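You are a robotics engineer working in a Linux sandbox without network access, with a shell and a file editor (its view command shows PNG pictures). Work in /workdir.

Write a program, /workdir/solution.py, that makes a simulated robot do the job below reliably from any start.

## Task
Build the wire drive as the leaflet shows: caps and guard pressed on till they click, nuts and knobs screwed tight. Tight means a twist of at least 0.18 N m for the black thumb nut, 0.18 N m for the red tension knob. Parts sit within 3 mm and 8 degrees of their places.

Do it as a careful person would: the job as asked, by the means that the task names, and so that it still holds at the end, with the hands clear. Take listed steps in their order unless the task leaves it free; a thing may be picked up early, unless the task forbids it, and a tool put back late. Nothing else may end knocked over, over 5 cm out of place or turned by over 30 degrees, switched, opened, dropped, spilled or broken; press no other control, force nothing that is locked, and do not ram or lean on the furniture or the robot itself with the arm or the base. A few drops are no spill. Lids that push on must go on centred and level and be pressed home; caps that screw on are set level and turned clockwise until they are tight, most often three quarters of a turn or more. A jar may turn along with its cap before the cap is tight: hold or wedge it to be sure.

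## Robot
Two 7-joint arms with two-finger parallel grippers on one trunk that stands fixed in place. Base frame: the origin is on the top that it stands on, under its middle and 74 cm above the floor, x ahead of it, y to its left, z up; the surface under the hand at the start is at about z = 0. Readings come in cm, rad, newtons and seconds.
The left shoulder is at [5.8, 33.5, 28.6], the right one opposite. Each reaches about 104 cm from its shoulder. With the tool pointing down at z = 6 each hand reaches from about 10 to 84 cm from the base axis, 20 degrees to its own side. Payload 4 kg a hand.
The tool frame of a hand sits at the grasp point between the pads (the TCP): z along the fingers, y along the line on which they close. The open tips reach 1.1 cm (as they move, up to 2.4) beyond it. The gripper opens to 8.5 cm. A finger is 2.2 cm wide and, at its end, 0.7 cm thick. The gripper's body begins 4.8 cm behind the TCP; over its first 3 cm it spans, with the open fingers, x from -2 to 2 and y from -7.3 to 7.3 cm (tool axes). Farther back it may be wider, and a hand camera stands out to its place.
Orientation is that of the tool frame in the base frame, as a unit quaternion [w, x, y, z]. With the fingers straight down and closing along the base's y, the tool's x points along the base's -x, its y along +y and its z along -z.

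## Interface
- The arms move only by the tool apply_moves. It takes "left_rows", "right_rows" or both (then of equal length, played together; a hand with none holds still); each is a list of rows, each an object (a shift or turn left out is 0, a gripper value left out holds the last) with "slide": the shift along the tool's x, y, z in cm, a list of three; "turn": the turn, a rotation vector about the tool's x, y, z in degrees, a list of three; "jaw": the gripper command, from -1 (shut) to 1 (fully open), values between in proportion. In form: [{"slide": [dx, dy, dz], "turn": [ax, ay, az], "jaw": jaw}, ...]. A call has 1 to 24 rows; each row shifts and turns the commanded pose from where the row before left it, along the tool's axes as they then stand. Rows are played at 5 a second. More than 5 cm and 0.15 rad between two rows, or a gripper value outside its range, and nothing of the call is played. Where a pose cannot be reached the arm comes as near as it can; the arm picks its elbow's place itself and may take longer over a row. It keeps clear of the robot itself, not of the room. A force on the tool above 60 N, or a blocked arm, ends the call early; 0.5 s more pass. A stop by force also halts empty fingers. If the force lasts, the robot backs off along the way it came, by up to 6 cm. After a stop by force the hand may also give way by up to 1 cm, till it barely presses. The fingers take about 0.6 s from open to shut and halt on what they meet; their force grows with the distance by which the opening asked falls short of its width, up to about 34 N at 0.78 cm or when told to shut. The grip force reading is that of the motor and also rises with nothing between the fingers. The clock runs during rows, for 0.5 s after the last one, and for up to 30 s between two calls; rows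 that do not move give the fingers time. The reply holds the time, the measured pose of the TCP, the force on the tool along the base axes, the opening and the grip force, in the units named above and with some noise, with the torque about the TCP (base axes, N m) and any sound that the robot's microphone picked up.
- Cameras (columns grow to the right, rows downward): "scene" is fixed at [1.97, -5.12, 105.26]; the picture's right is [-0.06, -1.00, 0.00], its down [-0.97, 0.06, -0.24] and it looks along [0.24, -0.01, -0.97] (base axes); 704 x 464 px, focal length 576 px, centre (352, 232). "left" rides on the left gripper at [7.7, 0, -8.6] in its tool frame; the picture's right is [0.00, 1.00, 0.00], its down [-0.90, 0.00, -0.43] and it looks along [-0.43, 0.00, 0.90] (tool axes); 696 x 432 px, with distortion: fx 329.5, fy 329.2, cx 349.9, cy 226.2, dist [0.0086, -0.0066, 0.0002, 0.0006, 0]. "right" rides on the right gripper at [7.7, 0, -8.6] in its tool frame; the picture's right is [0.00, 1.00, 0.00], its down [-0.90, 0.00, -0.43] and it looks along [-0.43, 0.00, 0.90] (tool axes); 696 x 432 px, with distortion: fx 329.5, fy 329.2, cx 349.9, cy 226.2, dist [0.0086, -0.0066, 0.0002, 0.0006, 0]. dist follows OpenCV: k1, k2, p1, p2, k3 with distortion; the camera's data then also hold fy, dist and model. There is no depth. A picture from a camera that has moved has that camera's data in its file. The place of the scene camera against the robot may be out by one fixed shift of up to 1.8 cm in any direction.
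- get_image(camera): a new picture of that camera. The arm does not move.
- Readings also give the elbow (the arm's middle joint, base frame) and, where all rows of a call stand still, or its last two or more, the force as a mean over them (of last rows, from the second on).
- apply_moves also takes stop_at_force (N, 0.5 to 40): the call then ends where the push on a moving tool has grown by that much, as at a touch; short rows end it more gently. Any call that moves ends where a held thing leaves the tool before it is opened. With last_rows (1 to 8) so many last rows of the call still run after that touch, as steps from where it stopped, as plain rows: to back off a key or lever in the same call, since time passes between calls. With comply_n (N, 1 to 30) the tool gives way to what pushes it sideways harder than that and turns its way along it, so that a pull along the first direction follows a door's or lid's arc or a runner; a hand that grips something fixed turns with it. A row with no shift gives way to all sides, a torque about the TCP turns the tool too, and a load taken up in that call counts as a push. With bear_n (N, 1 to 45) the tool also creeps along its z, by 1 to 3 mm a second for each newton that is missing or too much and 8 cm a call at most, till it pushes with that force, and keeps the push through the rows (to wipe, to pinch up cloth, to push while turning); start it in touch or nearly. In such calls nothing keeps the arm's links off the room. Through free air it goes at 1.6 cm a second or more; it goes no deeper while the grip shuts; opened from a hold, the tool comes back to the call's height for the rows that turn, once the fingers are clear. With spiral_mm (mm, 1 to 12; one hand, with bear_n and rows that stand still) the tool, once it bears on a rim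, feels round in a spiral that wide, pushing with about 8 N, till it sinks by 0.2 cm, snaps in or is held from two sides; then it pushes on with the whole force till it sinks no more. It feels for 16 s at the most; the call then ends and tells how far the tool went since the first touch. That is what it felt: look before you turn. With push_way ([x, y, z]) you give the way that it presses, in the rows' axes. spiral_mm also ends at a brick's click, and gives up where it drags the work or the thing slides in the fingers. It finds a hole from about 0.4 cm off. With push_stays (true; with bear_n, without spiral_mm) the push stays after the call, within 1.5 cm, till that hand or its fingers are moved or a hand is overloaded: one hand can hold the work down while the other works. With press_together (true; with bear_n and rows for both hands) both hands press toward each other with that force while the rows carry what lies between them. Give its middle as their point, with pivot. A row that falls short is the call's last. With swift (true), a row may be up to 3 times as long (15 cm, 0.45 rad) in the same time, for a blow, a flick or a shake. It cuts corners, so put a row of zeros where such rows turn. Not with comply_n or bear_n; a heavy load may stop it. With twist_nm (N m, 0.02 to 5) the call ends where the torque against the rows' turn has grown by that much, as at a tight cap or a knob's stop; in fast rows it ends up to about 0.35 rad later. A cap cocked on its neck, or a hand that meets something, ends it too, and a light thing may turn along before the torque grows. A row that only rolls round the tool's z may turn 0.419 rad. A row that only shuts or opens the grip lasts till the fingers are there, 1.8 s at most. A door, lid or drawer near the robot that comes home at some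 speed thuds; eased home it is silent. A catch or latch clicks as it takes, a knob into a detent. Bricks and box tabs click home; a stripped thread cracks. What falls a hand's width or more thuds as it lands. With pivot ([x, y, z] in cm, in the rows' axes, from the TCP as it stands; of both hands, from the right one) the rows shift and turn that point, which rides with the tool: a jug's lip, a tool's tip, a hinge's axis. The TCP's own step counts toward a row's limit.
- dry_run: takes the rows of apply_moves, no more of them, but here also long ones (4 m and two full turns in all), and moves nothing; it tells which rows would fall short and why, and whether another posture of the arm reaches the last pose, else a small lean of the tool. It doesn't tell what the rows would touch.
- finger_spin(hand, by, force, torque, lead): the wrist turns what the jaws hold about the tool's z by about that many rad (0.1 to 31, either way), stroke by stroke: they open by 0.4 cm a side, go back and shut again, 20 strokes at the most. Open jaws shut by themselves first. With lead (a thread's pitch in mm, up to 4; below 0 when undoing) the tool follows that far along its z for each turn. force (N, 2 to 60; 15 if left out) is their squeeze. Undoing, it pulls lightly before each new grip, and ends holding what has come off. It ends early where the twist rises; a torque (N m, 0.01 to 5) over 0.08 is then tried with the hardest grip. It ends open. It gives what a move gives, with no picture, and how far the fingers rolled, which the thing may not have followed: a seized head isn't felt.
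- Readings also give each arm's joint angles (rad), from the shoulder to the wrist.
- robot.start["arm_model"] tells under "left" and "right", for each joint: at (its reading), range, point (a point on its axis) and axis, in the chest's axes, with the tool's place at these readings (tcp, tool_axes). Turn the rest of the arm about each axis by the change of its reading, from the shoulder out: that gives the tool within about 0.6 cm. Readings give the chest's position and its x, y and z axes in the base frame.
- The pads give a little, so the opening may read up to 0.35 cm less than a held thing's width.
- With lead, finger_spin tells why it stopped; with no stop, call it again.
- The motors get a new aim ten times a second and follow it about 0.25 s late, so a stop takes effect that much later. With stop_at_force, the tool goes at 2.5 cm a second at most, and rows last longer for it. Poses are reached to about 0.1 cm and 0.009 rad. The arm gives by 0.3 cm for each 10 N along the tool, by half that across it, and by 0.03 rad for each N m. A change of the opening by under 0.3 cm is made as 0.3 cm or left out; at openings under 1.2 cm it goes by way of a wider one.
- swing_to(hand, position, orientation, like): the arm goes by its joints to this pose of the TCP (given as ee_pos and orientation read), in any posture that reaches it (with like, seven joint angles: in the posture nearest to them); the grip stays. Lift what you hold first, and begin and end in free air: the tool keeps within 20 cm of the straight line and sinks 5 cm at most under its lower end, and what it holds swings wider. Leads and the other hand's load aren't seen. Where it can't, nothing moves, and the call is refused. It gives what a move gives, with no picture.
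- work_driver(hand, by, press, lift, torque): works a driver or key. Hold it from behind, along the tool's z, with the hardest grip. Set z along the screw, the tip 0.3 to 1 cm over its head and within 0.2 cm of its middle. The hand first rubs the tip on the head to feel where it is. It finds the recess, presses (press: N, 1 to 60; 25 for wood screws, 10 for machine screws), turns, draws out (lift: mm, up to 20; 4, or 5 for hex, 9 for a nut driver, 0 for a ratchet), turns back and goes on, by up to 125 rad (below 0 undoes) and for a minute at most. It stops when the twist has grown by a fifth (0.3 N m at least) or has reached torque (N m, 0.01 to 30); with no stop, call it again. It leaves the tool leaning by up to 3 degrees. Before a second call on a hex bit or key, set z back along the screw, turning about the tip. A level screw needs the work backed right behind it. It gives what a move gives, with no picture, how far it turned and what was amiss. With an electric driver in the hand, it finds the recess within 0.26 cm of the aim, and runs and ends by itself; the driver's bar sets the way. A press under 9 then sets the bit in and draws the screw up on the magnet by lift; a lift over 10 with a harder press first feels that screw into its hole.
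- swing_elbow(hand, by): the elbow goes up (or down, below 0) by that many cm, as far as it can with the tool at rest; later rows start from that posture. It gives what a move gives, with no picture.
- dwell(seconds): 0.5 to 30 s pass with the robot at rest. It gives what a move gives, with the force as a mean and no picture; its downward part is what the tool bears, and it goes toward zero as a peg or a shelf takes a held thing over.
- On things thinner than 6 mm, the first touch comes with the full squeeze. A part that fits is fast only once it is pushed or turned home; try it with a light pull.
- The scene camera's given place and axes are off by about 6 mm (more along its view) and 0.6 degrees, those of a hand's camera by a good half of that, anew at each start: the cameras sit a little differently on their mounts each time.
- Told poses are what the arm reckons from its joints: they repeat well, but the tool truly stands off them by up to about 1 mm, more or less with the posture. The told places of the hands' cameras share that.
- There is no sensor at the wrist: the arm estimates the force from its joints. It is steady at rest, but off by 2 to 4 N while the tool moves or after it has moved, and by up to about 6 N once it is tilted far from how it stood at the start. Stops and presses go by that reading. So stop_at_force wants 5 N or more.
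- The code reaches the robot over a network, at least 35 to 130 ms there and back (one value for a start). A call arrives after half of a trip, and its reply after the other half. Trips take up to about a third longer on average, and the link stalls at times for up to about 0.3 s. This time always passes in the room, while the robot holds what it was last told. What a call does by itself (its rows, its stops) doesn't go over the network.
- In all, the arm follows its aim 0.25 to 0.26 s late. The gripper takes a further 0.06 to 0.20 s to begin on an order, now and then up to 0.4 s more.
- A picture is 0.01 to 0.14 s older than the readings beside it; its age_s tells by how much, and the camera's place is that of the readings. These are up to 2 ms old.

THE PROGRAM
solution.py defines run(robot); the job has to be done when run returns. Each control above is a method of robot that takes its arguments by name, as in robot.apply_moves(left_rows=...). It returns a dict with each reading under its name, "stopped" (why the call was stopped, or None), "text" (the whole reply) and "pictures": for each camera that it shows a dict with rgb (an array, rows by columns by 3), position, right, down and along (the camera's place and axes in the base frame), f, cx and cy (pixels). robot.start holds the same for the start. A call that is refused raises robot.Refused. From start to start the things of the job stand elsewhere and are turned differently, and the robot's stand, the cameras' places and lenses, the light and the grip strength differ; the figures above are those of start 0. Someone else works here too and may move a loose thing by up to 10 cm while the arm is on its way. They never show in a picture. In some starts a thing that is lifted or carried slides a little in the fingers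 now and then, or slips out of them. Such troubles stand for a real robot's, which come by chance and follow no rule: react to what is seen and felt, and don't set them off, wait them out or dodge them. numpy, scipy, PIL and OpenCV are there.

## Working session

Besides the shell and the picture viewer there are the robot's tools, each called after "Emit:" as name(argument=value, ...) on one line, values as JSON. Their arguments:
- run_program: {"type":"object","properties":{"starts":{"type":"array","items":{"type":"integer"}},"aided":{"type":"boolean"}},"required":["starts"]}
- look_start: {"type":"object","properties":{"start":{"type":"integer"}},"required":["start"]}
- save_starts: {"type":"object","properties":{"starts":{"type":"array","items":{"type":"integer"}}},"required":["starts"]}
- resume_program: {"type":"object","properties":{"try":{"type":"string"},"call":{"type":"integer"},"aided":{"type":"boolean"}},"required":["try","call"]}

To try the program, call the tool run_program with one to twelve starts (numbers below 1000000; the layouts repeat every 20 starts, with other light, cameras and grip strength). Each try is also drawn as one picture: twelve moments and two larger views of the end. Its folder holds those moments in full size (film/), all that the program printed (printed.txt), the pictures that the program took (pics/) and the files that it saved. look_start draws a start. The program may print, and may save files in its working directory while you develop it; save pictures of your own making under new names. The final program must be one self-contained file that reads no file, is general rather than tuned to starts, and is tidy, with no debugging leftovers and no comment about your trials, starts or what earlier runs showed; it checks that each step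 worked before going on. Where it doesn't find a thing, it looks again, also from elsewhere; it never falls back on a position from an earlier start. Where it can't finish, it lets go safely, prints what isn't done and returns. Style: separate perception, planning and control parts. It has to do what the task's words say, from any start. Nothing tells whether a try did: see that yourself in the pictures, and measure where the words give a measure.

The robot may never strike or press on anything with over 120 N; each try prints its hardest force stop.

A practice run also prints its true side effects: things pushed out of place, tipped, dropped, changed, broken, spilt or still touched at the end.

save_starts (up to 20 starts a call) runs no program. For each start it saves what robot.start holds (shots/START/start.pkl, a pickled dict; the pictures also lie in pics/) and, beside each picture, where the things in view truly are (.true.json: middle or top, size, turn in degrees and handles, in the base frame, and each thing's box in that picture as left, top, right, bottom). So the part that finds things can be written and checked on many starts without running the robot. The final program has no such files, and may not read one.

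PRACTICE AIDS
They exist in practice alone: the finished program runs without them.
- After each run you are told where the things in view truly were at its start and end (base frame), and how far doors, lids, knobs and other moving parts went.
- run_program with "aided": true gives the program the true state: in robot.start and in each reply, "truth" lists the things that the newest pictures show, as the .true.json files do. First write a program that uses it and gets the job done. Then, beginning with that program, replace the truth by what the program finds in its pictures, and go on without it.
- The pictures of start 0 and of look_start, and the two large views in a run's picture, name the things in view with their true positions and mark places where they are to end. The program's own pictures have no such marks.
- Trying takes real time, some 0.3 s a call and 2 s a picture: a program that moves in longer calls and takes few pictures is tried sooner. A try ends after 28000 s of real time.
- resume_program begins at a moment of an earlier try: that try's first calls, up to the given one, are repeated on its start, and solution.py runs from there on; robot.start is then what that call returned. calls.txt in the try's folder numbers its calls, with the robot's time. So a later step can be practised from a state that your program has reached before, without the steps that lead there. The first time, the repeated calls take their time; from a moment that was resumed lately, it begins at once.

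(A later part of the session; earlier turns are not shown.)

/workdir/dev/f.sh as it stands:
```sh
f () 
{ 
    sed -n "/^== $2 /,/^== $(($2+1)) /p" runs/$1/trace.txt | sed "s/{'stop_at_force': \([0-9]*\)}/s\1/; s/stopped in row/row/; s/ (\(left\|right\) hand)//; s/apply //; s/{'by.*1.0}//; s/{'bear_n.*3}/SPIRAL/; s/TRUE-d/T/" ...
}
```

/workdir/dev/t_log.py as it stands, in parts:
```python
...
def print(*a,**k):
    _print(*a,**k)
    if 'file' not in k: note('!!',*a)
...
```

Emit:
run_program(starts=[48,49,50,51,52,53,54,55,56,57,58,59], aided=true)

```text
start 48: the program ran to its end; ended at 1696 s after 851 calls; force stops 0; side effects: none; picture: runs/027_start48/film.png
truly, at the start (base frame, cm): small gear middle [34.3, 25.2, 0.6], turned -62.0 degrees; blue wire guide middle [49.6, 35.8, 2.0], turned 136.0 degrees; white wire guide middle [32.5, 19.7, 2.0], turned -48.0 degrees; green wire guide middle [29.1, 31.5, 2.0], turned 79.0 degrees; large gear middle [18.6, -11.5, 0.6], turned -43.0 degrees; grooved feed roll middle [19.9, 12.6, 0.6], turned 62.0 degrees; pressure arm middle [40.6, -23.0, 1.6], turned 125.0 degrees; pressure roll middle [10.0, -20.1, 0.6], turned -55.0 degrees; large gear middle [37.6, 34.3, 0.6], turned -43.0 degrees; grooved feed roll middle [21.4, 22.5, 0.6], turned -78.0 degrees; pressure arm middle [36.3, -30.9, 1.6], turned 28.0 degrees; pressure roll middle [33.0, -47.8, 0.6], turned 47.0 degrees; gear guard middle [25.5, -25.2, 0.7], turned 145.0 degrees; black thumb nut middle [41.8, 13.2, 1.5], turned 161.0 degrees; axle cap middle [41.5, -16.6, 0.6], turned 88.0 degrees; red tension knob middle [55.4, -23.0, 1.1], turned 121.0 degrees
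truly, at the end (base frame, cm): small gear middle [29.5, -1.0, 5.0], turned -46.0 degrees; blue wire guide middle [32.8, 6.5, 5.6], turned 90.0 degrees; white wire guide middle [32.8, -1.0, 5.6], turned -90.0 degrees; green wire guide middle [32.9, -8.5, 5.6], turned -90.0 degrees; large gear middle [31.0, 2.6, 5.0], turned -14.0 degrees; grooved feed roll middle [31.0, 2.6, 6.2], turned 110.0 degrees; pressure arm middle [34.8, -4.6, 6.0], turned 90.0 degrees; pressure roll middle [34.8, -4.6, 6.2], turned -146.0 degrees; large gear middle [31.0, -4.6, 5.0], turned -134.0 degrees; grooved feed roll middle [31.0, -4.6, 6.2], turned -31.0 degrees; pressure arm middle [34.8, 2.6, 6.0], turned 90.0 degrees; pressure roll middle [34.8, 2.6, 6.2], turned -154.0 degrees; gear guard middle [29.6, -1.0, 6.3], turned -96.0 degrees; black thumb nut middle [41.8, 13.2, 1.5], turned 161.0 degrees; axle cap middle [34.8, 2.6, 7.5], turned 57.0 degrees; red tension knob middle [55.4, -23.0, 1.1], turned 121.0 degrees
pressure arm: let go for practice
grooved feed roll: the fingers did not get down to the part
grooved feed roll: let go for practice
grooved feed roll: let go for practice
pressure roll: let go for practice
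pressure roll: let go for practice
gear guard: let go for practice
axle cap: let go for practice
axle cap: there is no way to take the part
axle cap: there is no way to take the part
axle cap: there is no way to take the part
axle cap: let go for practice
axle cap: the part was not found
axle cap: the part was not found
axle cap: the part was not found
axle cap: the part was not found
Not finished, because the axle cap could not be fitted. Still to fit: axle cap, black thumb nut, black thumb nut, red tension knob, red tension knob.

start 49: the program ran to its end; ended at 1656 s after 635 calls; force stops 0; side effects: none; picture: runs/027_start49/film.png
truly, at the start (base frame, cm): small gear middle [25.4, 23.4, 0.6], turned -89.0 degrees; blue wire guide middle [31.5, 12.7, 2.0], turned 86.0 degrees; white wire guide middle [35.0, 26.1, 2.0], turned 13.0 degrees; green wire guide middle [54.1, 18.2, 2.0], turned -48.0 degrees; large gear middle [12.0, -9.9, 0.6], turned -163.0 degrees; grooved feed roll middle [33.1, 5.4, 0.6], turned 89.0 degrees; pressure arm middle [40.9, -47.7, 1.6], turned 138.0 degrees; pressure roll middle [56.6, -42.6, 0.6], turned 138.0 degrees; large gear middle [40.5, 7.7, 0.6], turned 62.0 degrees; grooved feed roll middle [23.6, 14.2, 0.6], turned -145.0 degrees; pressure arm middle [15.6, -23.9, 1.6], turned -7.0 degrees; pressure roll middle [50.6, -51.5, 0.6], turned 179.0 degrees; gear guard middle [22.6, -35.9, 0.7], turned -97.0 degrees; black thumb nut middle [39.8, 18.1, 1.5], turned -41.0 degrees; axle cap middle [41.8, -33.5, 0.6], turned 54.0 degrees; red tension knob middle [43.6, -40.0, 1.1], turned 154.0 degrees
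truly, at the end (base frame, cm): small gear middle [29.6, -11.0, 5.0], turned -179.0 degrees; blue wire guide middle [32.9, -3.5, 5.6], turned 89.0 degrees; white wire guide middle [32.8, -11.0, 5.6], turned -90.0 degrees; green wire guide middle [32.9, -18.4, 5.6], turned 90.0 degrees; large gear middle [31.0, -14.5, 5.0], turned -177.0 degrees; grooved feed roll middle [31.0, -7.4, 6.2], turned 92.0 degrees; pressure arm middle [34.8, -7.4, 6.0], turned -90.0 degrees; pressure roll middle [34.8, -14.5, 6.2], turned 114.0 degrees; large gear middle [31.0, -7.4, 5.0], turned 2.0 degrees; grooved feed roll middle [31.0, -14.6, 6.2], turned 123.0 degrees; pressure arm middle [34.8, -14.5, 6.0], turned -90.0 degrees; pressure roll middle [34.8, -7.4, 6.2], turned 174.0 degrees; gear guard middle [29.6, -11.0, 6.3], turned -151.0 degrees; black thumb nut middle [39.8, 18.1, 1.5], turned -41.0 degrees; axle cap middle [40.0, -27.9, 0.6], turned -27.0 degrees; red tension knob middle [43.6, -40.0, 1.1], turned 154.0 degrees
pressure roll: let go for practice
gear guard: let go for practice
gear guard: there is no way to take the part
axle cap: let go for practice
axle cap: there is no way to take the part
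axle cap: there is no way to take the part
axle cap: there is no way to take the part
axle cap: there is no way to take the part
axle cap: there is no way to take the part
axle cap: there is no way to take the part
axle cap: there is no way to take the part
axle cap: there is no way to take the part
Not finished, because the axle cap could not be fitted. Still to fit: axle cap, black thumb nut, black thumb nut, red tension knob, red tension knob.

start 50: the program ran to its end; ended at 1084 s after 471 calls; force stops 0; side effects: none; picture: runs/027_start50/film.png
truly, at the start (base frame, cm): small gear middle [16.3, 12.2, 0.6], turned 127.0 degrees; blue wire guide middle [24.1, 17.3, 2.0], turned -76.0 degrees; white wire guide middle [25.4, 9.9, 2.0], turned -71.0 degrees; green wire guide middle [37.8, 8.4, 2.0], turned -60.0 degrees; large gear middle [19.3, 2.1, 0.6], turned -129.0 degrees; grooved feed roll middle [45.1, 35.0, 0.6], turned 101.0 degrees; pressure arm middle [49.5, -43.2, 1.6], turned -144.0 degrees; pressure roll middle [36.2, -31.5, 0.6], turned -153.0 degrees; large gear middle [49.3, 14.2, 0.6], turned 134.0 degrees; grooved feed roll middle [51.9, 28.4, 0.6], turned -65.0 degrees; pressure arm middle [16.7, -12.3, 1.6], turned -16.0 degrees; pressure roll middle [22.5, -44.7, 0.6], turned 130.0 degrees; gear guard middle [36.3, -20.6, 0.7], turned -156.0 degrees; black thumb nut middle [38.1, 30.3, 1.5], turned 12.0 degrees; axle cap middle [20.6, -22.0, 0.6], turned -105.0 degrees; red tension knob middle [38.6, -38.7, 1.1], turned 18.0 degrees
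truly, at the end (base frame, cm): small gear middle [29.6, -6.0, 5.0], turned 179.0 degrees; blue wire guide middle [32.8, 1.5, 5.6], turned -90.0 degrees; white wire guide middle [32.9, -6.0, 5.6], turned -90.0 degrees; green wire guide middle [32.9, -13.5, 5.6], turned -90.0 degrees; large gear middle [31.0, -9.6, 5.0], turned 82.0 degrees; grooved feed roll middle [31.0, -2.4, 6.2], turned -132.0 degrees; pressure arm middle [34.7, -2.4, 6.0], turned 90.0 degrees; pressure roll middle [36.2, -31.5, 0.6], turned -153.0 degrees; large gear middle [31.0, -2.3, 5.0], turned 94.0 degrees; grooved feed roll middle [42.5, -2.2, 0.6], turned -88.0 degrees; pressure arm middle [34.8, -9.6, 6.0], turned 90.0 degrees; pressure roll middle [22.5, -44.7, 0.6], turned 130.0 degrees; gear guard middle [36.3, -20.6, 0.7], turned -156.0 degrees; black thumb nut middle [38.1, 30.3, 1.5], turned 12.0 degrees; axle cap middle [20.6, -22.0, 0.6], turned -105.0 degrees; red tension knob middle [38.6, -38.7, 1.1], turned 18.0 degrees
small gear: let go for practice
large gear: let go for practice
large gear: let go for practice
pressure arm: let go for practice
pressure arm: let go for practice
pressure arm: there is no way to take the part
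grooved feed roll: let go for practice
swing_to was refused: it found no way there; nothing moved
grooved feed roll: the left hand did not arrive
swing_to was refused: it found no way there; nothing moved
grooved feed roll: let go for practice
grooved feed roll: there is no way to take the part
grooved feed roll: there is no way to take the part
grooved feed roll: there is no way to take the part
grooved feed roll: there is no way to take the part
grooved feed roll: there is no way to take the part
grooved feed roll: there is no way to take the part
grooved feed roll: there is no way to take the part
Not finished, because the grooved feed roll could not be fitted. Still to fit: grooved feed roll, pressure roll, pressure roll, gear guard, axle cap, axle cap, black thumb nut, black thumb nut, red tension knob, red tension knob.

start 51: the program ran to its end; ended at 135 s after 113 calls; force stops 0; side effects: drive centre is still touched; picture: runs/027_start51/film.png
truly, at the start (base frame, cm): small gear middle [33.8, 18.2, 0.6], turned -97.0 degrees; blue wire guide middle [47.0, 19.8, 2.0], turned -170.0 degrees; green wire guide middle [37.1, 34.3, 2.0], turned -99.0 degrees; grooved feed roll middle [27.4, 27.3, 0.6], turned 119.0 degrees; pressure arm middle [20.2, 3.1, 1.6], turned 151.0 degrees; pressure roll middle [32.6, -37.3, 0.6], turned -170.0 degrees; large gear middle [45.0, 26.4, 0.6], turned 25.0 degrees; grooved feed roll middle [30.9, 33.8, 0.6], turned 15.0 degrees; pressure arm middle [41.1, -11.7, 1.6], turned 67.0 degrees; pressure roll middle [27.9, -12.8, 0.6], turned -148.0 degrees; gear guard middle [26.1, -24.2, 0.7], turned -38.0 degrees; black thumb nut middle [43.0, 36.7, 1.5], turned -137.0 degrees; axle cap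 middle [48.3, -18.0, 0.6], turned 45.0 degrees; red tension knob middle [17.6, -3.6, 1.1], turned -19.0 degrees; black thumb nut middle [54.0, 34.0, 1.5], turned -82.0 degrees; axle cap middle [21.6, -14.4, 0.6], turned 80.0 degrees
truly, at the end (base frame, cm): small gear middle [33.8, 18.2, 0.6], turned -97.0 degrees; blue wire guide middle [32.9, 11.5, 5.6], turned 90.0 degrees; white wire guide middle [36.9, 47.0, 26.6], turned 127.0 degrees; green wire guide middle [37.1, 34.3, 2.0], turned -99.0 degrees; large gear middle [13.9, 10.9, 0.6], turned -62.0 degrees; grooved feed roll middle [27.4, 27.3, 0.6], turned 119.0 degrees; pressure arm middle [20.2, 3.1, 1.6], turned 151.0 degrees; pressure roll middle [32.6, -37.3, 0.6], turned -170.0 degrees; large gear middle [45.0, 26.4, 0.6], turned 25.0 degrees; grooved feed roll middle [30.9, 33.8, 0.6], turned 15.0 degrees; pressure arm middle [41.1, -11.7, 1.6], turned 67.0 degrees; pressure roll middle [27.9, -12.8, 0.6], turned -148.0 degrees; gear guard middle [26.1, -24.2, 0.7], turned -38.0 degrees; black thumb nut middle [43.0, 36.7, 1.5], turned -137.0 degrees; axle cap middle [48.3, -18.0, 0.6], turned 45.0 degrees; red tension knob middle [17.6, -3.6, 1.1], turned -19.0 degrees
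swing_to was refused: it found no way there; nothing moved
white wire guide: the left hand did not arrive
swing_to was refused: it found no way there; nothing moved
swing_to was refused: it found no way there; nothing moved
white wire guide: the left hand did not arrive
swing_to was refused: it found no way there; nothing moved
swing_to was refused: it found no way there; nothing moved
white wire guide: the left hand did not arrive
swing_to was refused: it found no way there; nothing moved
swing_to was refused: it found no way there; nothing moved
white wire guide: the left hand did not arrive
swing_to was refused: it found no way there; nothing moved
swing_to was refused: it found no way there; nothing moved
white wire guide: the left hand did not arrive
swing_to was refused: it found no way there; nothing moved
swing_to was refused: it found no way there; nothing moved
white wire guide: the left hand did not arrive
swing_to was refused: it found no way there; nothing moved
swing_to was refused: it found no way there; nothing moved
white wire guide: the left hand did not arrive
swing_to was refused: it found no way there; nothing moved
swing_to was refused: it found no way there; nothing moved
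white wire guide: the left hand did not arrive
Not finished, because the white wire guide could not be fitted. Still to fit: white wire guide, green wire guide, small gear, large gear, large gear, pressure arm, pressure arm, grooved feed roll, grooved feed roll, pressure roll, pressure roll, gear guard, axle cap, axle cap, black thumb nut, black thumb nut, red tension knob, red tension knob.
swing_to was refused: it found no way there; nothing moved
swing_to was refused: it found no way there; nothing moved
withdrawing: the left hand did not arrive

start 52: the program ran to its end; ended at 1906 s after 593 calls; force stops 0; side effects: none; picture: runs/027_start52/film.png
truly, at the start (base frame, cm): small gear middle [17.3, 30.5, 0.6], turned -4.0 degrees; blue wire guide middle [42.5, 42.9, 2.0], turned 38.0 degrees; white wire guide middle [21.8, 48.6, 2.0], turned -15.0 degrees; green wire guide middle [43.4, 48.6, 2.0], turned 17.0 degrees; grooved feed roll middle [14.3, 12.0, 0.6], turned -27.0 degrees; pressure arm middle [41.4, -4.8, 1.6], turned -70.0 degrees; pressure roll middle [25.0, -20.7, 0.6], turned -96.0 degrees; large gear middle [27.2, 36.3, 0.6], turned -85.0 degrees; grooved feed roll middle [46.0, 33.5, 0.6], turned 50.0 degrees; pressure arm middle [34.1, -3.4, 1.6], turned 72.0 degrees; pressure roll middle [19.5, -4.5, 0.6], turned -171.0 degrees; gear guard middle [13.0, -5.2, 0.7], turned -141.0 degrees; black thumb nut middle [33.3, 47.2, 1.5], turned -127.0 degrees; red tension knob middle [33.9, -30.8, 1.1], turned -39.0 degrees; black thumb nut middle [30.9, 59.8, 1.5], turned -36.0 degrees; axle cap middle [12.8, -13.7, 0.6], turned 161.0 degrees
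truly, at the end (base frame, cm): small gear middle [29.5, 14.1, 5.0], turned 118.0 degrees; blue wire guide middle [32.8, 21.5, 5.6], turned -90.0 degrees; white wire guide middle [32.8, 14.0, 5.6], turned -90.0 degrees; large gear middle [31.0, 10.5, 5.0], turned 117.0 degrees; grooved feed roll middle [31.0, 10.5, 6.2], turned -63.0 degrees; pressure arm middle [34.8, 10.5, 6.0], turned -90.0 degrees; pressure roll middle [34.8, 10.6, 6.2], turned -155.0 degrees; large gear middle [30.9, 17.7, 5.0], turned 50.0 degrees; grooved feed roll middle [31.0, 17.6, 6.2], turned 19.0 degrees; pressure arm middle [34.7, 17.7, 6.0], turned 90.0 degrees; pressure roll middle [34.8, 17.7, 6.2], turned 86.0 degrees; gear guard middle [29.5, 14.1, 6.3], turned -154.0 degrees; black thumb nut middle [31.0, 10.5, 8.3], turned 158.0 degrees; axle cap middle [34.7, 17.7, 7.5], turned -105.0 degrees; black thumb nut middle [30.9, 17.7, 8.3], turned -109.0 degrees; axle cap middle [34.8, 10.5, 7.5], turned -147.0 degrees
large gear: the left hand was stopped (stopped in row 18 (left hand): the held thing left the tool; the commanded pose is now the measured one)
large gear: the part slipped out of the fingers
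grooved feed roll: the fingers did not close on the part
grooved feed roll: the part slipped out of the fingers
pressure roll: the part slipped out of the fingers
black thumb nut: let go for practice
black thumb nut: let go for practice
red tension knob: let go for practice
red tension knob: the part slipped out of the fingers
red tension knob: the part slipped out of the fingers
The wire drive is built.

start 53: the program ran to its end; ended at 706 s after 270 calls; force stops 0; side effects: none; picture: runs/027_start53/film.png
truly, at the start (base frame, cm): small gear middle [34.3, 5.5, 0.6], turned 177.0 degrees; blue wire guide middle [41.9, 27.9, 2.0], turned -167.0 degrees; white wire guide middle [43.8, -2.4, 2.0], turned 12.0 degrees; green wire guide middle [21.3, 11.6, 2.0], turned -178.0 degrees; large gear middle [13.6, 9.6, 0.6], turned 107.0 degrees; grooved feed roll middle [42.5, 2.8, 0.6], turned 161.0 degrees; pressure arm middle [47.0, -54.6, 1.6], turned 151.0 degrees; pressure roll middle [29.2, -29.7, 0.6], turned 112.0 degrees; large gear middle [57.7, 16.5, 0.6], turned -149.0 degrees; grooved feed roll middle [35.7, 12.8, 0.6], turned 115.0 degrees; pressure arm middle [40.7, -42.5, 1.6], turned 104.0 degrees; pressure roll middle [43.3, -34.5, 0.6], turned -5.0 degrees; gear guard middle [22.5, -12.6, 0.7], turned 179.0 degrees; black thumb nut middle [36.7, 0.5, 1.5], turned -171.0 degrees; axle cap middle [21.7, -45.8, 0.6], turned -151.0 degrees; red tension knob middle [30.3, -37.8, 1.1], turned -92.0 degrees
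truly, at the end (base frame, cm): small gear middle [29.6, -16.0, 5.0], turned -137.0 degrees; blue wire guide middle [32.9, -8.4, 5.6], turned 90.0 degrees; white wire guide middle [32.8, -16.0, 5.6], turned 90.0 degrees; green wire guide middle [32.9, -23.5, 5.6], turned 90.0 degrees; large gear middle [31.0, -19.6, 5.0], turned 122.0 degrees; grooved feed roll middle [31.0, -12.4, 6.2], turned 158.0 degrees; pressure arm middle [34.8, -19.6, 6.0], turned -90.0 degrees; pressure roll middle [34.8, -12.5, 6.2], turned -36.0 degrees; large gear middle [31.0, -12.4, 5.0], turned 136.0 degrees; grooved feed roll middle [31.0, -19.6, 6.2], turned 10.0 degrees; pressure arm middle [34.8, -12.4, 6.0], turned -90.0 degrees; pressure roll middle [42.6, -19.6, 0.6], turned -102.0 degrees; gear guard middle [22.5, -12.6, 0.7], turned 179.0 degrees; black thumb nut middle [36.7, 0.5, 1.5], turned -171.0 degrees; axle cap middle [21.7, -45.8, 0.6], turned -151.0 degrees; red tension knob middle [30.3, -37.8, 1.1], turned -92.0 degrees
pressure roll: let go for practice
pressure roll: there is no way to take the part
pressure roll: there is no way to take the part
pressure roll: there is no way to take the part
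pressure roll: there is no way to take the part
pressure roll: there is no way to take the part
pressure roll: there is no way to take the part
pressure roll: there is no way to take the part
pressure roll: there is no way to take the part
Not finished, because the pressure roll could not be fitted. Still to fit: pressure roll, gear guard, axle cap, axle cap, black thumb nut, black thumb nut, red tension knob, red tension knob.

start 54: the program ran to its end; ended at 1309 s after 706 calls; force stops 0; side effects: none; picture: runs/027_start54/film.png
truly, at the start (base frame, cm): small gear middle [25.2, 23.3, 0.6], turned 50.0 degrees; blue wire guide middle [50.1, 6.6, 2.0], turned 144.0 degrees; white wire guide middle [30.2, 40.0, 2.0], turned -175.0 degrees; green wire guide middle [12.9, 23.6, 2.0], turned -143.0 degrees; large gear middle [33.7, 32.1, 0.6], turned 134.0 degrees; grooved feed roll middle [5.8, 13.2, 0.6], turned -2.0 degrees; pressure arm middle [39.9, -18.0, 1.6], turned 9.0 degrees; pressure roll middle [12.0, 5.0, 0.6], turned -81.0 degrees; large gear middle [18.5, 6.2, 0.6], turned 110.0 degrees; grooved feed roll middle [45.0, 17.8, 0.6], turned 67.0 degrees; pressure arm middle [16.9, -18.3, 1.6], turned 75.0 degrees; pressure roll middle [16.5, -6.7, 0.6], turned -52.0 degrees; gear guard middle [31.2, -16.9, 0.7], turned -108.0 degrees; black thumb nut middle [15.0, 15.9, 1.5], turned 147.0 degrees; axle cap middle [38.3, -12.1, 0.6], turned 150.0 degrees; red tension knob middle [44.2, -9.3, 1.1], turned 51.0 degrees
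truly, at the end (base frame, cm): small gear middle [29.6, 4.0, 5.0], turned 15.0 degrees; blue wire guide middle [32.9, 11.5, 5.6], turned 90.0 degrees; white wire guide middle [32.9, 4.0, 5.6], turned 90.0 degrees; green wire guide middle [32.9, -3.5, 5.6], turned -90.0 degrees; large gear middle [52.2, 7.6, 2.2], turned 25.0 degrees; grooved feed roll middle [5.8, 13.2, 0.6], turned -2.0 degrees; pressure arm middle [39.9, -18.0, 1.6], turned 9.0 degrees; pressure roll middle [12.0, 5.0, 0.6], turned -81.0 degrees; large gear middle [31.0, 7.6, 5.0], turned 65.0 degrees; grooved feed roll middle [45.0, 17.8, 0.6], turned 67.0 degrees; pressure arm middle [16.9, -18.3, 1.6], turned 75.0 degrees; pressure roll middle [16.5, -6.7, 0.6], turned -52.0 degrees; gear guard middle [31.2, -16.9, 0.7], turned -108.0 degrees; black thumb nut middle [15.0, 15.9, 1.5], turned 147.0 degrees; axle cap middle [38.3, -12.1, 0.6], turned 150.0 degrees; red tension knob middle [44.2, -9.3, 1.1], turned 51.0 degrees
green wire guide: let go for practice
small gear: let go for practice
large gear: let go for practice
large gear: let go for practice
large gear: the part was not found
large gear: the part was not found
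large gear: the part was not found
large gear: the part was not found
large gear: the part was not found
large gear: the part was not found
large gear: the part was not found
Not finished, because the large gear could not be fitted. Still to fit: large gear, pressure arm, pressure arm, grooved feed roll, grooved feed roll, pressure roll, pressure roll, gear guard, axle cap, axle cap, black thumb nut, black thumb nut, red tension knob, red tension knob.

start 55: the program ran to its end; ended at 1908 s after 575 calls; force stops 0; side effects: none; picture: runs/027_start55/film.png
truly, at the start (base frame, cm): small gear middle [20.7, 13.8, 0.6], turned -63.0 degrees; blue wire guide middle [43.3, 38.3, 2.0], turned 23.0 degrees; white wire guide middle [46.6, 19.1, 2.0], turned 145.0 degrees; green wire guide middle [39.8, 15.3, 2.0], turned -147.0 degrees; grooved feed roll middle [31.7, 29.0, 0.6], turned 161.0 degrees; pressure arm middle [13.2, -2.3, 1.6], turned -24.0 degrees; pressure roll middle [47.4, -19.8, 0.6], turned -107.0 degrees; grooved feed roll middle [29.2, 11.5, 0.6], turned 1.0 degrees; pressure arm middle [45.9, -30.8, 1.6], turned -38.0 degrees; pressure roll middle [37.9, -22.7, 0.6], turned -43.0 degrees; gear guard middle [23.2, -35.6, 0.7], turned 64.0 degrees; black thumb nut middle [36.8, 10.9, 1.5], turned -170.0 degrees; axle cap middle [19.9, -14.5, 0.6], turned 90.0 degrees; red tension knob middle [31.1, -27.8, 1.1], turned -16.0 degrees; black thumb nut middle [29.8, 22.2, 1.5], turned 93.0 degrees; axle cap middle [54.8, -34.5, 0.6], turned 87.0 degrees
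truly, at the end (base frame, cm): small gear middle [29.5, -6.0, 5.0], turned -137.0 degrees; blue wire guide middle [32.9, 1.5, 5.6], turned -90.0 degrees; white wire guide middle [32.9, -6.0, 5.6], turned 90.0 degrees; green wire guide middle [32.9, -13.5, 5.6], turned 90.0 degrees; large gear middle [31.0, -9.6, 5.0], turned -156.0 degrees; grooved feed roll middle [31.0, -2.4, 6.2], turned 129.0 degrees; pressure arm middle [34.7, -9.6, 6.0], turned 90.0 degrees; pressure roll middle [34.8, -2.4, 6.2], turned -166.0 degrees; large gear middle [31.0, -2.4, 5.0], turned -11.0 degrees; grooved feed roll middle [31.0, -9.6, 6.2], turned -93.0 degrees; pressure arm middle [34.8, -2.4, 6.0], turned 90.0 degrees; pressure roll middle [34.7, -9.6, 6.2], turned -44.0 degrees; gear guard middle [29.6, -6.0, 6.3], turned -174.0 degrees; black thumb nut middle [31.0, -2.4, 8.3], turned -167.0 degrees; axle cap middle [34.7, -9.6, 7.5], turned -84.0 degrees; red tension knob middle [34.7, 0.3, 7.7], turned 43.0 degrees
pressure arm: the part does not go onto its seat
axle cap: let go for practice
axle cap: let go for practice
black thumb nut: let go for practice
black thumb nut: let go for practice
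red tension knob: let go for practice
red tension knob: let go for practice
The wire drive is built.

start 56: the program ran to its end; ended at 905 s after 328 calls; force stops 0; side effects: none; picture: runs/027_start56/film.png
truly, at the start (base frame, cm): small gear middle [31.3, 13.2, 0.6], turned -32.0 degrees; blue wire guide middle [28.5, 25.5, 2.0], turned -67.0 degrees; white wire guide middle [22.9, 40.4, 2.0], turned 24.0 degrees; green wire guide middle [51.7, 28.1, 2.0], turned -45.0 degrees; large gear middle [12.7, 20.5, 0.6], turned 74.0 degrees; grooved feed roll middle [35.1, 31.7, 0.6], turned -31.0 degrees; pressure arm middle [27.8, -28.7, 1.6], turned -77.0 degrees; pressure roll middle [11.0, -3.4, 0.6], turned 14.0 degrees; large gear middle [34.9, 24.2, 0.6], turned 67.0 degrees; grooved feed roll middle [43.1, 29.2, 0.6], turned -136.0 degrees; pressure arm middle [9.7, -14.3, 1.6], turned -135.0 degrees; pressure roll middle [17.2, -12.7, 0.6], turned -85.0 degrees; gear guard middle [44.0, -22.0, 0.7], turned 148.0 degrees; black thumb nut middle [25.7, 19.0, 1.5], turned 120.0 degrees; axle cap middle [45.1, -5.6, 0.6], turned 105.0 degrees; red tension knob middle [38.4, -31.7, 1.1], turned 76.0 degrees
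truly, at the end (base frame, cm): small gear middle [24.6, -1.0, 5.0], turned 43.0 degrees; blue wire guide middle [27.9, 6.5, 5.6], turned -90.0 degrees; white wire guide middle [27.9, -1.0, 5.6], turned 90.0 degrees; green wire guide middle [27.9, -8.5, 5.6], turned 90.0 degrees; large gear middle [40.0, 19.9, 0.6], turned -81.0 degrees; grooved feed roll middle [35.1, 31.7, 0.6], turned -31.0 degrees; pressure arm middle [27.8, -28.7, 1.6], turned -77.0 degrees; pressure roll middle [11.0, -3.4, 0.6], turned 14.0 degrees; large gear middle [24.4, 4.9, 5.0], turned -30.0 degrees; grooved feed roll middle [43.1, 29.2, 0.6], turned -136.0 degrees; pressure arm middle [9.7, -14.3, 1.6], turned -135.0 degrees; pressure roll middle [17.2, -12.7, 0.6], turned -85.0 degrees; gear guard middle [44.0, -22.0, 0.7], turned 148.0 degrees; black thumb nut middle [25.7, 19.0, 1.5], turned 120.0 degrees; axle cap middle [45.1, -5.6, 0.6], turned 105.0 degrees; red tension knob middle [38.4, -31.7, 1.1], turned 76.0 degrees
large gear: let go for practice
large gear: the part does not go onto its seat
large gear: the part does not go onto its seat
large gear: the part does not go onto its seat
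large gear: the part does not go onto its seat
large gear: the part does not go onto its seat
large gear: the part does not go onto its seat
large gear: the part does not go onto its seat
Not finished, because the large gear could not be fitted. Still to fit: large gear, large gear, pressure arm, pressure arm, grooved feed roll, grooved feed roll, pressure roll, pressure roll, gear guard, axle cap, axle cap, black thumb nut, black thumb nut, red tension knob, red tension knob.

start 57: the program ran to its end; ended at 874 s after 364 calls; force stops 0; side effects: none; picture: runs/027_start57/film.png
truly, at the start (base frame, cm): small gear middle [18.7, -21.2, 0.6], turned 112.0 degrees; blue wire guide middle [40.0, 12.7, 2.0], turned -40.0 degrees; white wire guide middle [18.6, 19.3, 2.0], turned 171.0 degrees; green wire guide middle [46.7, 15.6, 2.0], turned 79.0 degrees; large gear middle [35.3, -1.2, 0.6], turned 86.0 degrees; grooved feed roll middle [23.7, 1.2, 0.6], turned 145.0 degrees; pressure arm middle [41.7, -47.6, 1.6], turned 168.0 degrees; pressure roll middle [19.2, -46.0, 0.6], turned 86.0 degrees; large gear middle [39.4, 22.1, 0.6], turned 175.0 degrees; grooved feed roll middle [14.2, -6.2, 0.6], turned 104.0 degrees; pressure arm middle [17.7, -36.7, 1.6], turned -39.0 degrees; pressure roll middle [54.7, -42.9, 0.6], turned -175.0 degrees; gear guard middle [20.5, -5.3, 0.7], turned 39.0 degrees; black thumb nut middle [46.0, 0.6, 1.5], turned 153.0 degrees; axle cap middle [35.2, -57.5, 0.6], turned -63.0 degrees; red tension knob middle [46.4, -31.5, 1.1], turned 66.0 degrees
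truly, at the end (base frame, cm): small gear middle [29.6, -16.0, 5.0], turned -172.0 degrees; blue wire guide middle [32.9, -8.4, 5.6], turned -89.0 degrees; white wire guide middle [32.9, -16.0, 5.6], turned -90.0 degrees; green wire guide middle [32.9, -23.5, 5.6], turned 90.0 degrees; large gear middle [31.0, -12.4, 5.0], turned 132.0 degrees; grooved feed roll middle [23.7, 1.2, 0.6], turned 145.0 degrees; pressure arm middle [40.6, -20.5, 1.5], turned 137.0 degrees; pressure roll middle [19.2, -46.0, 0.6], turned 86.0 degrees; large gear middle [31.0, -19.6, 5.0], turned 101.0 degrees; grooved feed roll middle [14.2, -6.2, 0.6], turned 104.0 degrees; pressure arm middle [34.8, -12.3, 6.0], turned -90.0 degrees; pressure roll middle [54.7, -42.9, 0.6], turned -175.0 degrees; gear guard middle [20.5, -5.3, 0.7], turned 39.0 degrees; black thumb nut middle [46.0, 0.6, 1.5], turned 153.0 degrees; axle cap middle [35.2, -57.5, 0.6], turned -63.0 degrees; red tension knob middle [46.6, -31.7, 1.1], turned 15.0 degrees
pressure arm: let go for practice
pressure arm: the fingers did not close on the part
pressure arm: there is no way to take the part
pressure arm: there is no way to take the part
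pressure arm: there is no way to take the part
pressure arm: there is no way to take the part
pressure arm: there is no way to take the part
pressure arm: there is no way to take the part
pressure arm: there is no way to take the part
pressure arm: let go for practice
Not finished, because the pressure arm could not be fitted. Still to fit: pressure arm, grooved feed roll, grooved feed roll, pressure roll, pressure roll, gear guard, axle cap, axle cap, black thumb nut, black thumb nut, red tension knob, red tension knob.

start 58: the program ran to its end; ended at 2722 s after 870 calls; force stops 0; side effects: none; picture: runs/027_start58/film.png
truly, at the start (base frame, cm): small gear middle [7.1, -11.1, 0.6], turned 31.0 degrees; blue wire guide middle [32.4, -0.7, 2.0], turned 160.0 degrees; white wire guide middle [23.1, 10.6, 2.0], turned 135.0 degrees; green wire guide middle [45.7, -1.1, 2.0], turned 50.0 degrees; large gear middle [41.4, 7.5, 0.6], turned 124.0 degrees; grooved feed roll middle [39.4, 0.3, 0.6], turned -62.0 degrees; pressure arm middle [45.3, -41.7, 1.6], turned -120.0 degrees; large gear middle [22.0, -14.8, 0.6], turned -10.0 degrees; grooved feed roll middle [43.6, 23.5, 0.6], turned -6.0 degrees; pressure arm middle [39.4, -52.5, 1.6], turned -99.0 degrees; gear guard middle [32.4, -35.8, 0.7], turned -88.0 degrees; black thumb nut middle [37.6, 19.6, 1.5], turned -106.0 degrees; axle cap middle [21.4, -22.6, 0.6], turned -33.0 degrees; red tension knob middle [21.7, -34.6, 1.1], turned 26.0 degrees; black thumb nut middle [15.4, 14.6, 1.5], turned 13.0 degrees; axle cap middle [50.5, -51.6, 0.6], turned 144.0 degrees
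truly, at the end (base frame, cm): small gear middle [29.6, -16.0, 5.0], turned 121.0 degrees; blue wire guide middle [32.9, -8.5, 5.6], turned 90.0 degrees; white wire guide middle [32.8, -16.0, 5.6], turned 90.0 degrees; green wire guide middle [32.9, -23.5, 5.6], turned 91.0 degrees; large gear middle [31.0, -12.4, 5.0], turned -45.0 degrees; grooved feed roll middle [31.0, -12.4, 6.2], turned -60.0 degrees; pressure arm middle [34.8, -12.4, 6.0], turned -90.0 degrees; pressure roll middle [34.7, -19.5, 6.2], turned 143.0 degrees; large gear middle [31.0, -19.6, 5.0], turned -157.0 degrees; grooved feed roll middle [31.0, -19.6, 6.2], turned -106.0 degrees; pressure arm middle [34.8, -19.6, 6.0], turned 90.0 degrees; pressure roll middle [34.8, -12.3, 6.2], turned -102.0 degrees; gear guard middle [29.6, -16.0, 6.3], turned -145.0 degrees; black thumb nut middle [31.0, -12.4, 8.3], turned -130.0 degrees; axle cap middle [34.8, -12.4, 7.5], turned 132.0 degrees; red tension knob middle [34.8, -9.7, 7.7], turned 16.0 degrees
large gear: let go for practice
large gear: let go for practice
pressure arm: let go for practice
pressure arm: let go for practice
grooved feed roll: let go for practice
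grooved feed roll: let go for practice
pressure roll: let go for practice
pressure roll: let go for practice
gear guard: let go for practice
axle cap: let go for practice
axle cap: there is no way to take the part
axle cap: the part could not be taken
axle cap: the part could not be taken
axle cap: let go for practice
black thumb nut: let go for practice
black thumb nut: let go for practice
red tension knob: let go for practice
red tension knob: let go for practice
The wire drive is built.

start 59: the program ran to its end; ended at 459 s after 142 calls; force stops 0; side effects: none; picture: runs/027_start59/film.png
truly, at the start (base frame, cm): small gear middle [24.0, 19.0, 0.6], turned 143.0 degrees; blue wire guide middle [43.9, 45.4, 2.0], turned -126.0 degrees; white wire guide middle [27.7, 37.0, 2.0], turned -102.0 degrees; green wire guide middle [50.9, 38.2, 2.0], turned 23.0 degrees; large gear middle [36.8, 47.8, 0.6], turned -12.0 degrees; grooved feed roll middle [36.2, 21.3, 0.6], turned 102.0 degrees; pressure arm middle [44.4, -28.2, 1.6], turned 10.0 degrees; pressure roll middle [19.7, -1.0, 0.6], turned 133.0 degrees; large gear middle [40.7, 28.2, 0.6], turned -9.0 degrees; grooved feed roll middle [23.3, 26.1, 0.6], turned 166.0 degrees; pressure arm middle [41.5, -11.8, 1.6], turned 127.0 degrees; pressure roll middle [44.8, -37.1, 0.6], turned -123.0 degrees; gear guard middle [21.5, -19.3, 0.7], turned -142.0 degrees; black thumb nut middle [17.9, 7.4, 1.5], turned -146.0 degrees; axle cap middle [26.1, -30.3, 0.6], turned 154.0 degrees; red tension knob middle [34.0, -34.7, 1.1], turned -94.0 degrees
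truly, at the end (base frame, cm): small gear middle [24.0, 19.0, 0.6], turned 143.0 degrees; blue wire guide middle [32.9, 11.5, 5.6], turned 90.0 degrees; white wire guide middle [37.8, 17.9, 0.8], turned -39.0 degrees; green wire guide middle [50.9, 38.2, 2.0], turned 23.0 degrees; large gear middle [36.8, 47.8, 0.6], turned -12.0 degrees; grooved feed roll middle [36.2, 21.3, 0.6], turned 102.0 degrees; pressure arm middle [44.4, -28.2, 1.6], turned 10.0 degrees; pressure roll middle [19.7, -1.0, 0.6], turned 133.0 degrees; large gear middle [40.7, 28.2, 0.6], turned -9.0 degrees; grooved feed roll middle [23.3, 26.1, 0.6], turned 166.0 degrees; pressure arm middle [41.5, -11.8, 1.6], turned 127.0 degrees; pressure roll middle [44.8, -37.1, 0.6], turned -123.0 degrees; gear guard middle [21.5, -19.3, 0.7], turned -142.0 degrees; black thumb nut middle [17.9, 7.4, 1.5], turned -146.0 degrees; axle cap middle [26.1, -30.3, 0.6], turned 154.0 degrees; red tension knob middle [34.0, -34.7, 1.1], turned -94.0 degrees
white wire guide: let go for practice
white wire guide: there is no way to take the part
white wire guide: there is no way to take the part
white wire guide: there is no way to take the part
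white wire guide: there is no way to take the part
white wire guide: there is no way to take the part
white wire guide: there is no way to take the part
white wire guide: there is no way to take the part
Not finished, because the white wire guide could not be fitted. Still to fit: white wire guide, green wire guide, small gear, large gear, large gear, pressure arm, pressure arm, grooved feed roll, grooved feed roll, pressure roll, pressure roll, gear guard, axle cap, axle cap, black thumb nut, black thumb nut, red tension knob, red tension knob.
```

```bash
cd /workdir; sed -i 's/cut -c1-140/cut -c1-${W:-150}/' dev/f.sh; . dev/f.sh; W=260 f 027_start51 1 28; grep -B12 -A8 -m1 "refused" runs/027_start50/trace.txt | cut -c1-250
```

```text
== 1 white wire guide cpu 14
  grip ('white wire guide [16.3  31.91  2.  ] 0.90', 'left', 'shift', 'open 3.2', 'lean -35')
 #39 75s l 11  [19.84 28.84 13.03] h-41 w3.19 F [0.9, 0.8, 1.0] J-1.5,1.4,1.4 
 #40 picture left
  seen white wire guide [16.43 31.91  2.  ] 0.98 [ 0.13 -0.01  0.  ] T [-0.03 -0.01 -0.  ] tilt 0
 #41 80s l 19 s8 [17.16 31.24  4.91] h-43 w3.19 F [2.0, 0.6, 2.1] J-1.7,1.2,1.6 
 #42 81s l 1  [17.16 31.24  4.92] h-43 w1.61 F [2.0, 0.5, 2.1] J-1.7,1.2,1.6 
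- put_down
 #43 85s l 24  [28.57 42.03 10.5 ] h65 w1.61 F [-1.1, -0.9, -0.3] J-1.6,1.9,0.8 left hand out of reach, approached as far as the arm can: row 19 (row 19: joint 1 at its end (1 is at the shoulder); short by 1.0 cm and 0.122 rad)
 #44 86s l 4  [28.82 41.84 10.48] h66 w1.61 F [-1.7, -0.2, -0.4] J-1.6,1.9,0.8 left hand out of reach, approached as far as the arm can: row 1 (row 1: joint 1 at its end (1 is at the shoulder); short by 0.8 cm and 0.105 rad)
 #45 87s l 9  [28.95 41.9  10.5 ] h66 w1.61 F [-1.1, -0.8, -1.0] J-1.6,1.9,0.8 left hand out of reach, approached as far as the arm can: row 1 (row 1: joint 1 at its end (1 is at the shoulder); short by 1.0 cm and 0.122 rad)
 #46 89s l 5  [28.92 41.84 34.03] h67 w1.61 F [-0.1, -1.6, -1.8] J-1.7,2.0,0.2 
!! swing_to was refused: it found no way there; nothing moved
 #48 90s l 13  [30.41 43.27 28.65] h81 w1.61 F [-0.3, -0.2, -0.4] J-1.5,2.1,0.3 left hand out of reach, approached as far as the arm can: row 4 (row 4: joint 1, 6 at its end (1 is at the shoulder); short by 1.2 cm and 0.052 rad)
 #49 91s l 8  [30.49 43.27 28.37] h82 w1.61 F [-0.9, -2.0, -0.3] J-1.5,2.0,0.3 left hand out of reach, approached as far as the arm can: row 1 (row 1: joint 1, 6 at its end (1 is at the shoulder); short by 2.2 cm and 0.087 rad)
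!! white wire guide: the left hand did not arrive
- recover
- put_down
 #50 92s l 2  [30.51 43.21 34.01] h82 w1.61 F [-0.4, -1.1, -2.8] J-1.6,2.0,0.0 
!! swing_to was refused: it found no way there; nothing moved
 #52 93s l 12  [30.97 43.66 31.56] h87 w1.61 F [0.1, -1.9, -0.5] J-1.5,2.0,0.1 left hand out of reach, approached as far as the arm can: row 3 (row 3: joint 1, 6 at its end (1 is at the shoulder); short by 2.5 cm and 0.087 rad)
 #53 94s l 9  [31.21 43.65 30.81] h89 w1.61 F [-0.9, -1.3, -2.5] J-1.5,2.0,0.1 left hand out of reach, approached as far as the arm can: row 1 (row 1: joint 1, 6 at its end (1 is at the shoulder); short by 1.8 cm and 0.052 rad)
 #54 95s l 1  [31.13 43.63 34.09] h89 w1.61 F [-0.5, -1.3, -1.8] J-1.6,2.1,-0.0 
!! swing_to was refused: it found no way there; nothing moved
 #56 96s l 12  [31.45 43.91 32.3 ] h92 w1.61 F [0.1, -1.2, -1.0] J-1.5,2.1,0.0 left hand out of reach, approached as far as the arm can: row 2 (row 2: joint 1, 6 at its end (1 is at the shoulder); short by 0.7 cm and 0.017 rad)
 #57 96s l 9  [31.66 43.94 31.44] h94 w1.61 F [-0.6, -1.2, -2.2] J-1.5,2.1,0.0 left hand out of reach, approached as far as the arm can: row 1 (row 1: joint 1, 6 at its end (1 is at the shoulder); short by 1.8 cm and 0.052 rad)
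!! white wire guide: the left hand did not arrive
- recover
 #347 picture left
  revise gone: [] new: ['grooved feed roll [38.06 16.84  0.57] 0.76'] missing []
  grip ('grooved feed roll [51.92 28.39  0.57] 0.77', 'left', 'direct', 'open 5.3', 'lean 0')
 #348 654s apply l 18  [52.02 28.34  9.38] h-10 w5.26 F [0.4, -0.1, -1.0] J1.8,1.3,-0.8 
 #349 picture left
  seen grooved feed roll [51.83 28.47  0.57] 0.93 [-0.09  0.08 -0.  ] TRUE-d [ 0.07 -0.07  0.03] tilt 0
 #350 658s apply l 14 {'stop_at_force': 8} [51.9  28.55  2.86] h-10 w5.26 F [-1.0, -1.6, -0.6] J1.9,1.2,-0.9 
 #351 659s apply l 1  [51.91 28.56  2.88] h-10 w3.67 F [-0.7, -1.5, -0.6] J1.9,1.2,-0.9 
- insert
 #352 663s apply l 20  [35.9   4.87 11.76] h-33 w3.67 F [-0.3, -0.4, -2.0] J1.6,1.4,-1.2 left hand out of reach, approached as far as the arm can: row 16 (row 16: joint 1 at its end (1 is at the shoulder); short by 1.3 cm and 0.017 rad)
 #353 663s apply l 4  [35.91  4.9  11.74] h-33 w3.67 F [-0.2, -0.7, -1.6] J1.6,1.4,-1.2 left hand out of reach, approached as far as the arm can: row 1 (row 1: joint 1 at its end (1 is at the shoulder); short by 2.2 cm and 0.035 rad)
 #354 665s apply l 5  [35.82  4.9  34.  ] h-33 w3.67 F [-0.3, -1.5, -3.1] J1.4,1.7,-0.9 
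!! swing_to was refused: it found no way there; nothing moved
 #356 667s apply l 12  [34.58  2.64 27.08] h-35 w3.67 F [-0.6, 1.0, -2.4] J1.6,1.5,-0.9 left hand out of reach, approached as far as the arm can: row 5 (row 5: joint 1 at its end (1 is at the shoulder); short by 2.4 cm and 0.017 rad)
 #357 667s apply l 7  [34.57  2.54 26.88] h-35 w3.67 F [-1.3, -0.6, -2.9] J1.6,1.5,-0.9 left hand out of reach, approached as far as the arm can: row 1 (row 1: joint 1 at its end (1 is at the shoulder); short by 2.2 cm and 0.017 rad)
!! grooved feed roll: the left hand did not arrive
- recover
- put_down
 #358 668s apply l 2  [34.64  2.53 34.1 ] h-35 w3.67 F [-1.4, -1.5, -1.7] J1.5,1.6,-0.9 
!! swing_to was refused: it found no way there; nothing moved
 #360 673s apply l 20  [55.87 24.23  7.82] h95 w3.67 F [-0.7, -1.0, -2.1] J2.4,1.0,-2.3 
```

```bash
cd /workdir; grep -E "^ #[0-9]+ .* l " runs/027_start51/trace.txt | head -24 | sed 's/apply//; s/F \[.*\] J/J/' | cut -c1-90; cat > solution.py <<'E'
import numpy as np
def show(t,r): print(t,r["clock"],r["left_ee_pos"],r["left_joint angles"],r["left_elbow"],r["left_gripper_width"],[l[:200] for l in r["text"].split("\n") if "elbow" in l and not l.startswith(("left_elbow","right_elbow")) or "stopped" in l])
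def run(robot):
    show("start",robot.start)
    for k in range(2): show("elbow",robot.swing_elbow(hand="left",by=40))
    try: show("swing",robot.swing_to(hand="left",position=[44,46,34],orientation=[0,1,0,0],like=[0,.2,0,1.5,0,1.4,0]))
    except robot.Refused as e: print(e)
E
```

```text
 #1 5s  l 24  [26.72 30.03 33.98] h-7 w8.52 J-0.8,1.7,0.9 
 #2 6s  l 1  [25.93 30.   34.09] h0 w8.52 J-0.8,1.7,0.8 
 #5 8s  l 7  [50.03 22.02 34.01] h0 w8.52 J-1.5,1.8,0.5 
 #8 10s  l 5  [43.96 42.03 34.04] h-0 w8.52 J-1.0,1.2,1.2 
 #11 12s  l 5  [43.99 46.1  34.03] h0 w8.52 J-1.6,1.6,1.0 
 #14 19s  l 15  [29.6   2.93 17.07] h31 w8.52 J-1.3,1.7,-0.3 
 #16 22s  l 13  [30.14  5.46 26.  ] h-49 w8.52 J-1.4,1.6,0.9 
 #18 26s  l 13  [32.62  5.58 16.98] h-129 w8.52 J-1.9,1.1,2.2 
 #20 30s  l 20  [43.91 46.07 34.01] h0 w8.52 J-1.4,1.7,1.1 
 #28 58s  l 11  [47.06 19.89 11.9 ] h11 w3.24 J-1.5,1.5,0.6 
 #30 61s  l 13 {'stop_at_force': 8} [47.03 19.87  5.46] h9 w3.24 J-1.6,1.4,0.6 
 #31 62s  l 1  [47.03 19.86  5.45] h9 w1.61 J-1.6,1.4,0.6 
 #32 66s  l 18  [32.92 11.54 13.9 ] h-90 w1.61 J-1.6,1.2,1.9 
 #34 67s  l 2  [32.99 11.6  10.26] h-90 w1.61 J-1.7,1.1,2.0 
 #35 70s  l 8 {'stop_at_force': 6} [33.   11.61  9.01] h-90 w1.61 J-1.7,1.1,2.0 stopped in
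 #36 71s  l 1  [33.   11.61  9.01] h-90 w2.09 J-1.7,1.1,2.0 
 #37 72s  l 2  [32.97 11.52 14.04] h-90 w2.09 J-1.6,1.2,1.9 
 #39 75s  l 11  [19.84 28.84 13.03] h-41 w3.19 J-1.5,1.4,1.4 
 #41 80s  l 19 {'stop_at_force': 8} [17.16 31.24  4.91] h-43 w3.19 J-1.7,1.2,1.6 
 #42 81s  l 1  [17.16 31.24  4.92] h-43 w1.61 J-1.7,1.2,1.6 
 #43 85s  l 24  [28.57 42.03 10.5 ] h65 w1.61 J-1.6,1.9,0.8 left hand out of reach, approa
 #44 86s  l 4  [28.82 41.84 10.48] h66 w1.61 J-1.6,1.9,0.8 left hand out of reach, approac
 #45 87s  l 9  [28.95 41.9  10.5 ] h66 w1.61 J-1.6,1.9,0.8 left hand out of reach, approac
 #46 89s  l 5  [28.92 41.84 34.03] h67 w1.61 J-1.7,2.0,0.2 
```

Emit:
resume_program(try="027_start51", call=46)

```text
start 51: the program ran to its end; ended at 91 s after 3 calls; force stops 0; side effects: drive centre is still touched; picture: runs/028_start51/film.png
truly, at the start (base frame, cm): small gear middle [33.8, 18.2, 0.6], turned -97.0 degrees; blue wire guide middle [47.0, 19.8, 2.0], turned -170.0 degrees; green wire guide middle [37.1, 34.3, 2.0], turned -99.0 degrees; grooved feed roll middle [27.4, 27.3, 0.6], turned 119.0 degrees; pressure arm middle [20.2, 3.1, 1.6], turned 151.0 degrees; pressure roll middle [32.6, -37.3, 0.6], turned -170.0 degrees; large gear middle [45.0, 26.4, 0.6], turned 25.0 degrees; grooved feed roll middle [30.9, 33.8, 0.6], turned 15.0 degrees; pressure arm middle [41.1, -11.7, 1.6], turned 67.0 degrees; pressure roll middle [27.9, -12.8, 0.6], turned -148.0 degrees; gear guard middle [26.1, -24.2, 0.7], turned -38.0 degrees; black thumb nut middle [43.0, 36.7, 1.5], turned -137.0 degrees; axle cap middle [48.3, -18.0, 0.6], turned 45.0 degrees; red tension knob middle [17.6, -3.6, 1.1], turned -19.0 degrees; black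 thumb nut middle [54.0, 34.0, 1.5], turned -82.0 degrees; axle cap middle [21.6, -14.4, 0.6], turned 80.0 degrees
truly, at the end (base frame, cm): small gear middle [33.8, 18.2, 0.6], turned -97.0 degrees; blue wire guide middle [32.9, 11.5, 5.6], turned 90.0 degrees; green wire guide middle [37.1, 34.3, 2.0], turned -99.0 degrees; large gear middle [13.9, 10.9, 0.6], turned -62.0 degrees; grooved feed roll middle [27.4, 27.3, 0.6], turned 119.0 degrees; pressure arm middle [20.2, 3.1, 1.6], turned 151.0 degrees; pressure roll middle [32.6, -37.3, 0.6], turned -170.0 degrees; large gear middle [45.0, 26.4, 0.6], turned 25.0 degrees; grooved feed roll middle [30.9, 33.8, 0.6], turned 15.0 degrees; pressure arm middle [41.1, -11.7, 1.6], turned 67.0 degrees; pressure roll middle [27.9, -12.8, 0.6], turned -148.0 degrees; gear guard middle [26.1, -24.2, 0.7], turned -38.0 degrees; black thumb nut middle [43.0, 36.7, 1.5], turned -137.0 degrees; axle cap middle [48.3, -18.0, 0.6], turned 45.0 degrees; red tension knob middle [17.6, -3.6, 1.1], turned -19.0 degrees; black thumb nut middle [54.0, 34.0, 1.5], turned -82.0 degrees
start 88.6 [28.92, 41.86, 34.02] [-2.96, -0.574, -1.653, 1.656, -0.454, 2.044, 0.222] [28.79, 27.61, 63.6] 1.61 []
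elbow 89.9 [28.91, 41.86, 34.02] [-3.028, -0.436, -1.89, 1.658, -0.405, 1.958, 0.037] [24.1, 29.6, 66.5] 1.61 []
elbow 90.9 [28.91, 41.86, 34.01] [-3.06, -0.407, -1.957, 1.658, -0.391, 1.941, -0.003] [23.0, 30.21, 67.0] 1.61 []
it found no way there; nothing moved
```

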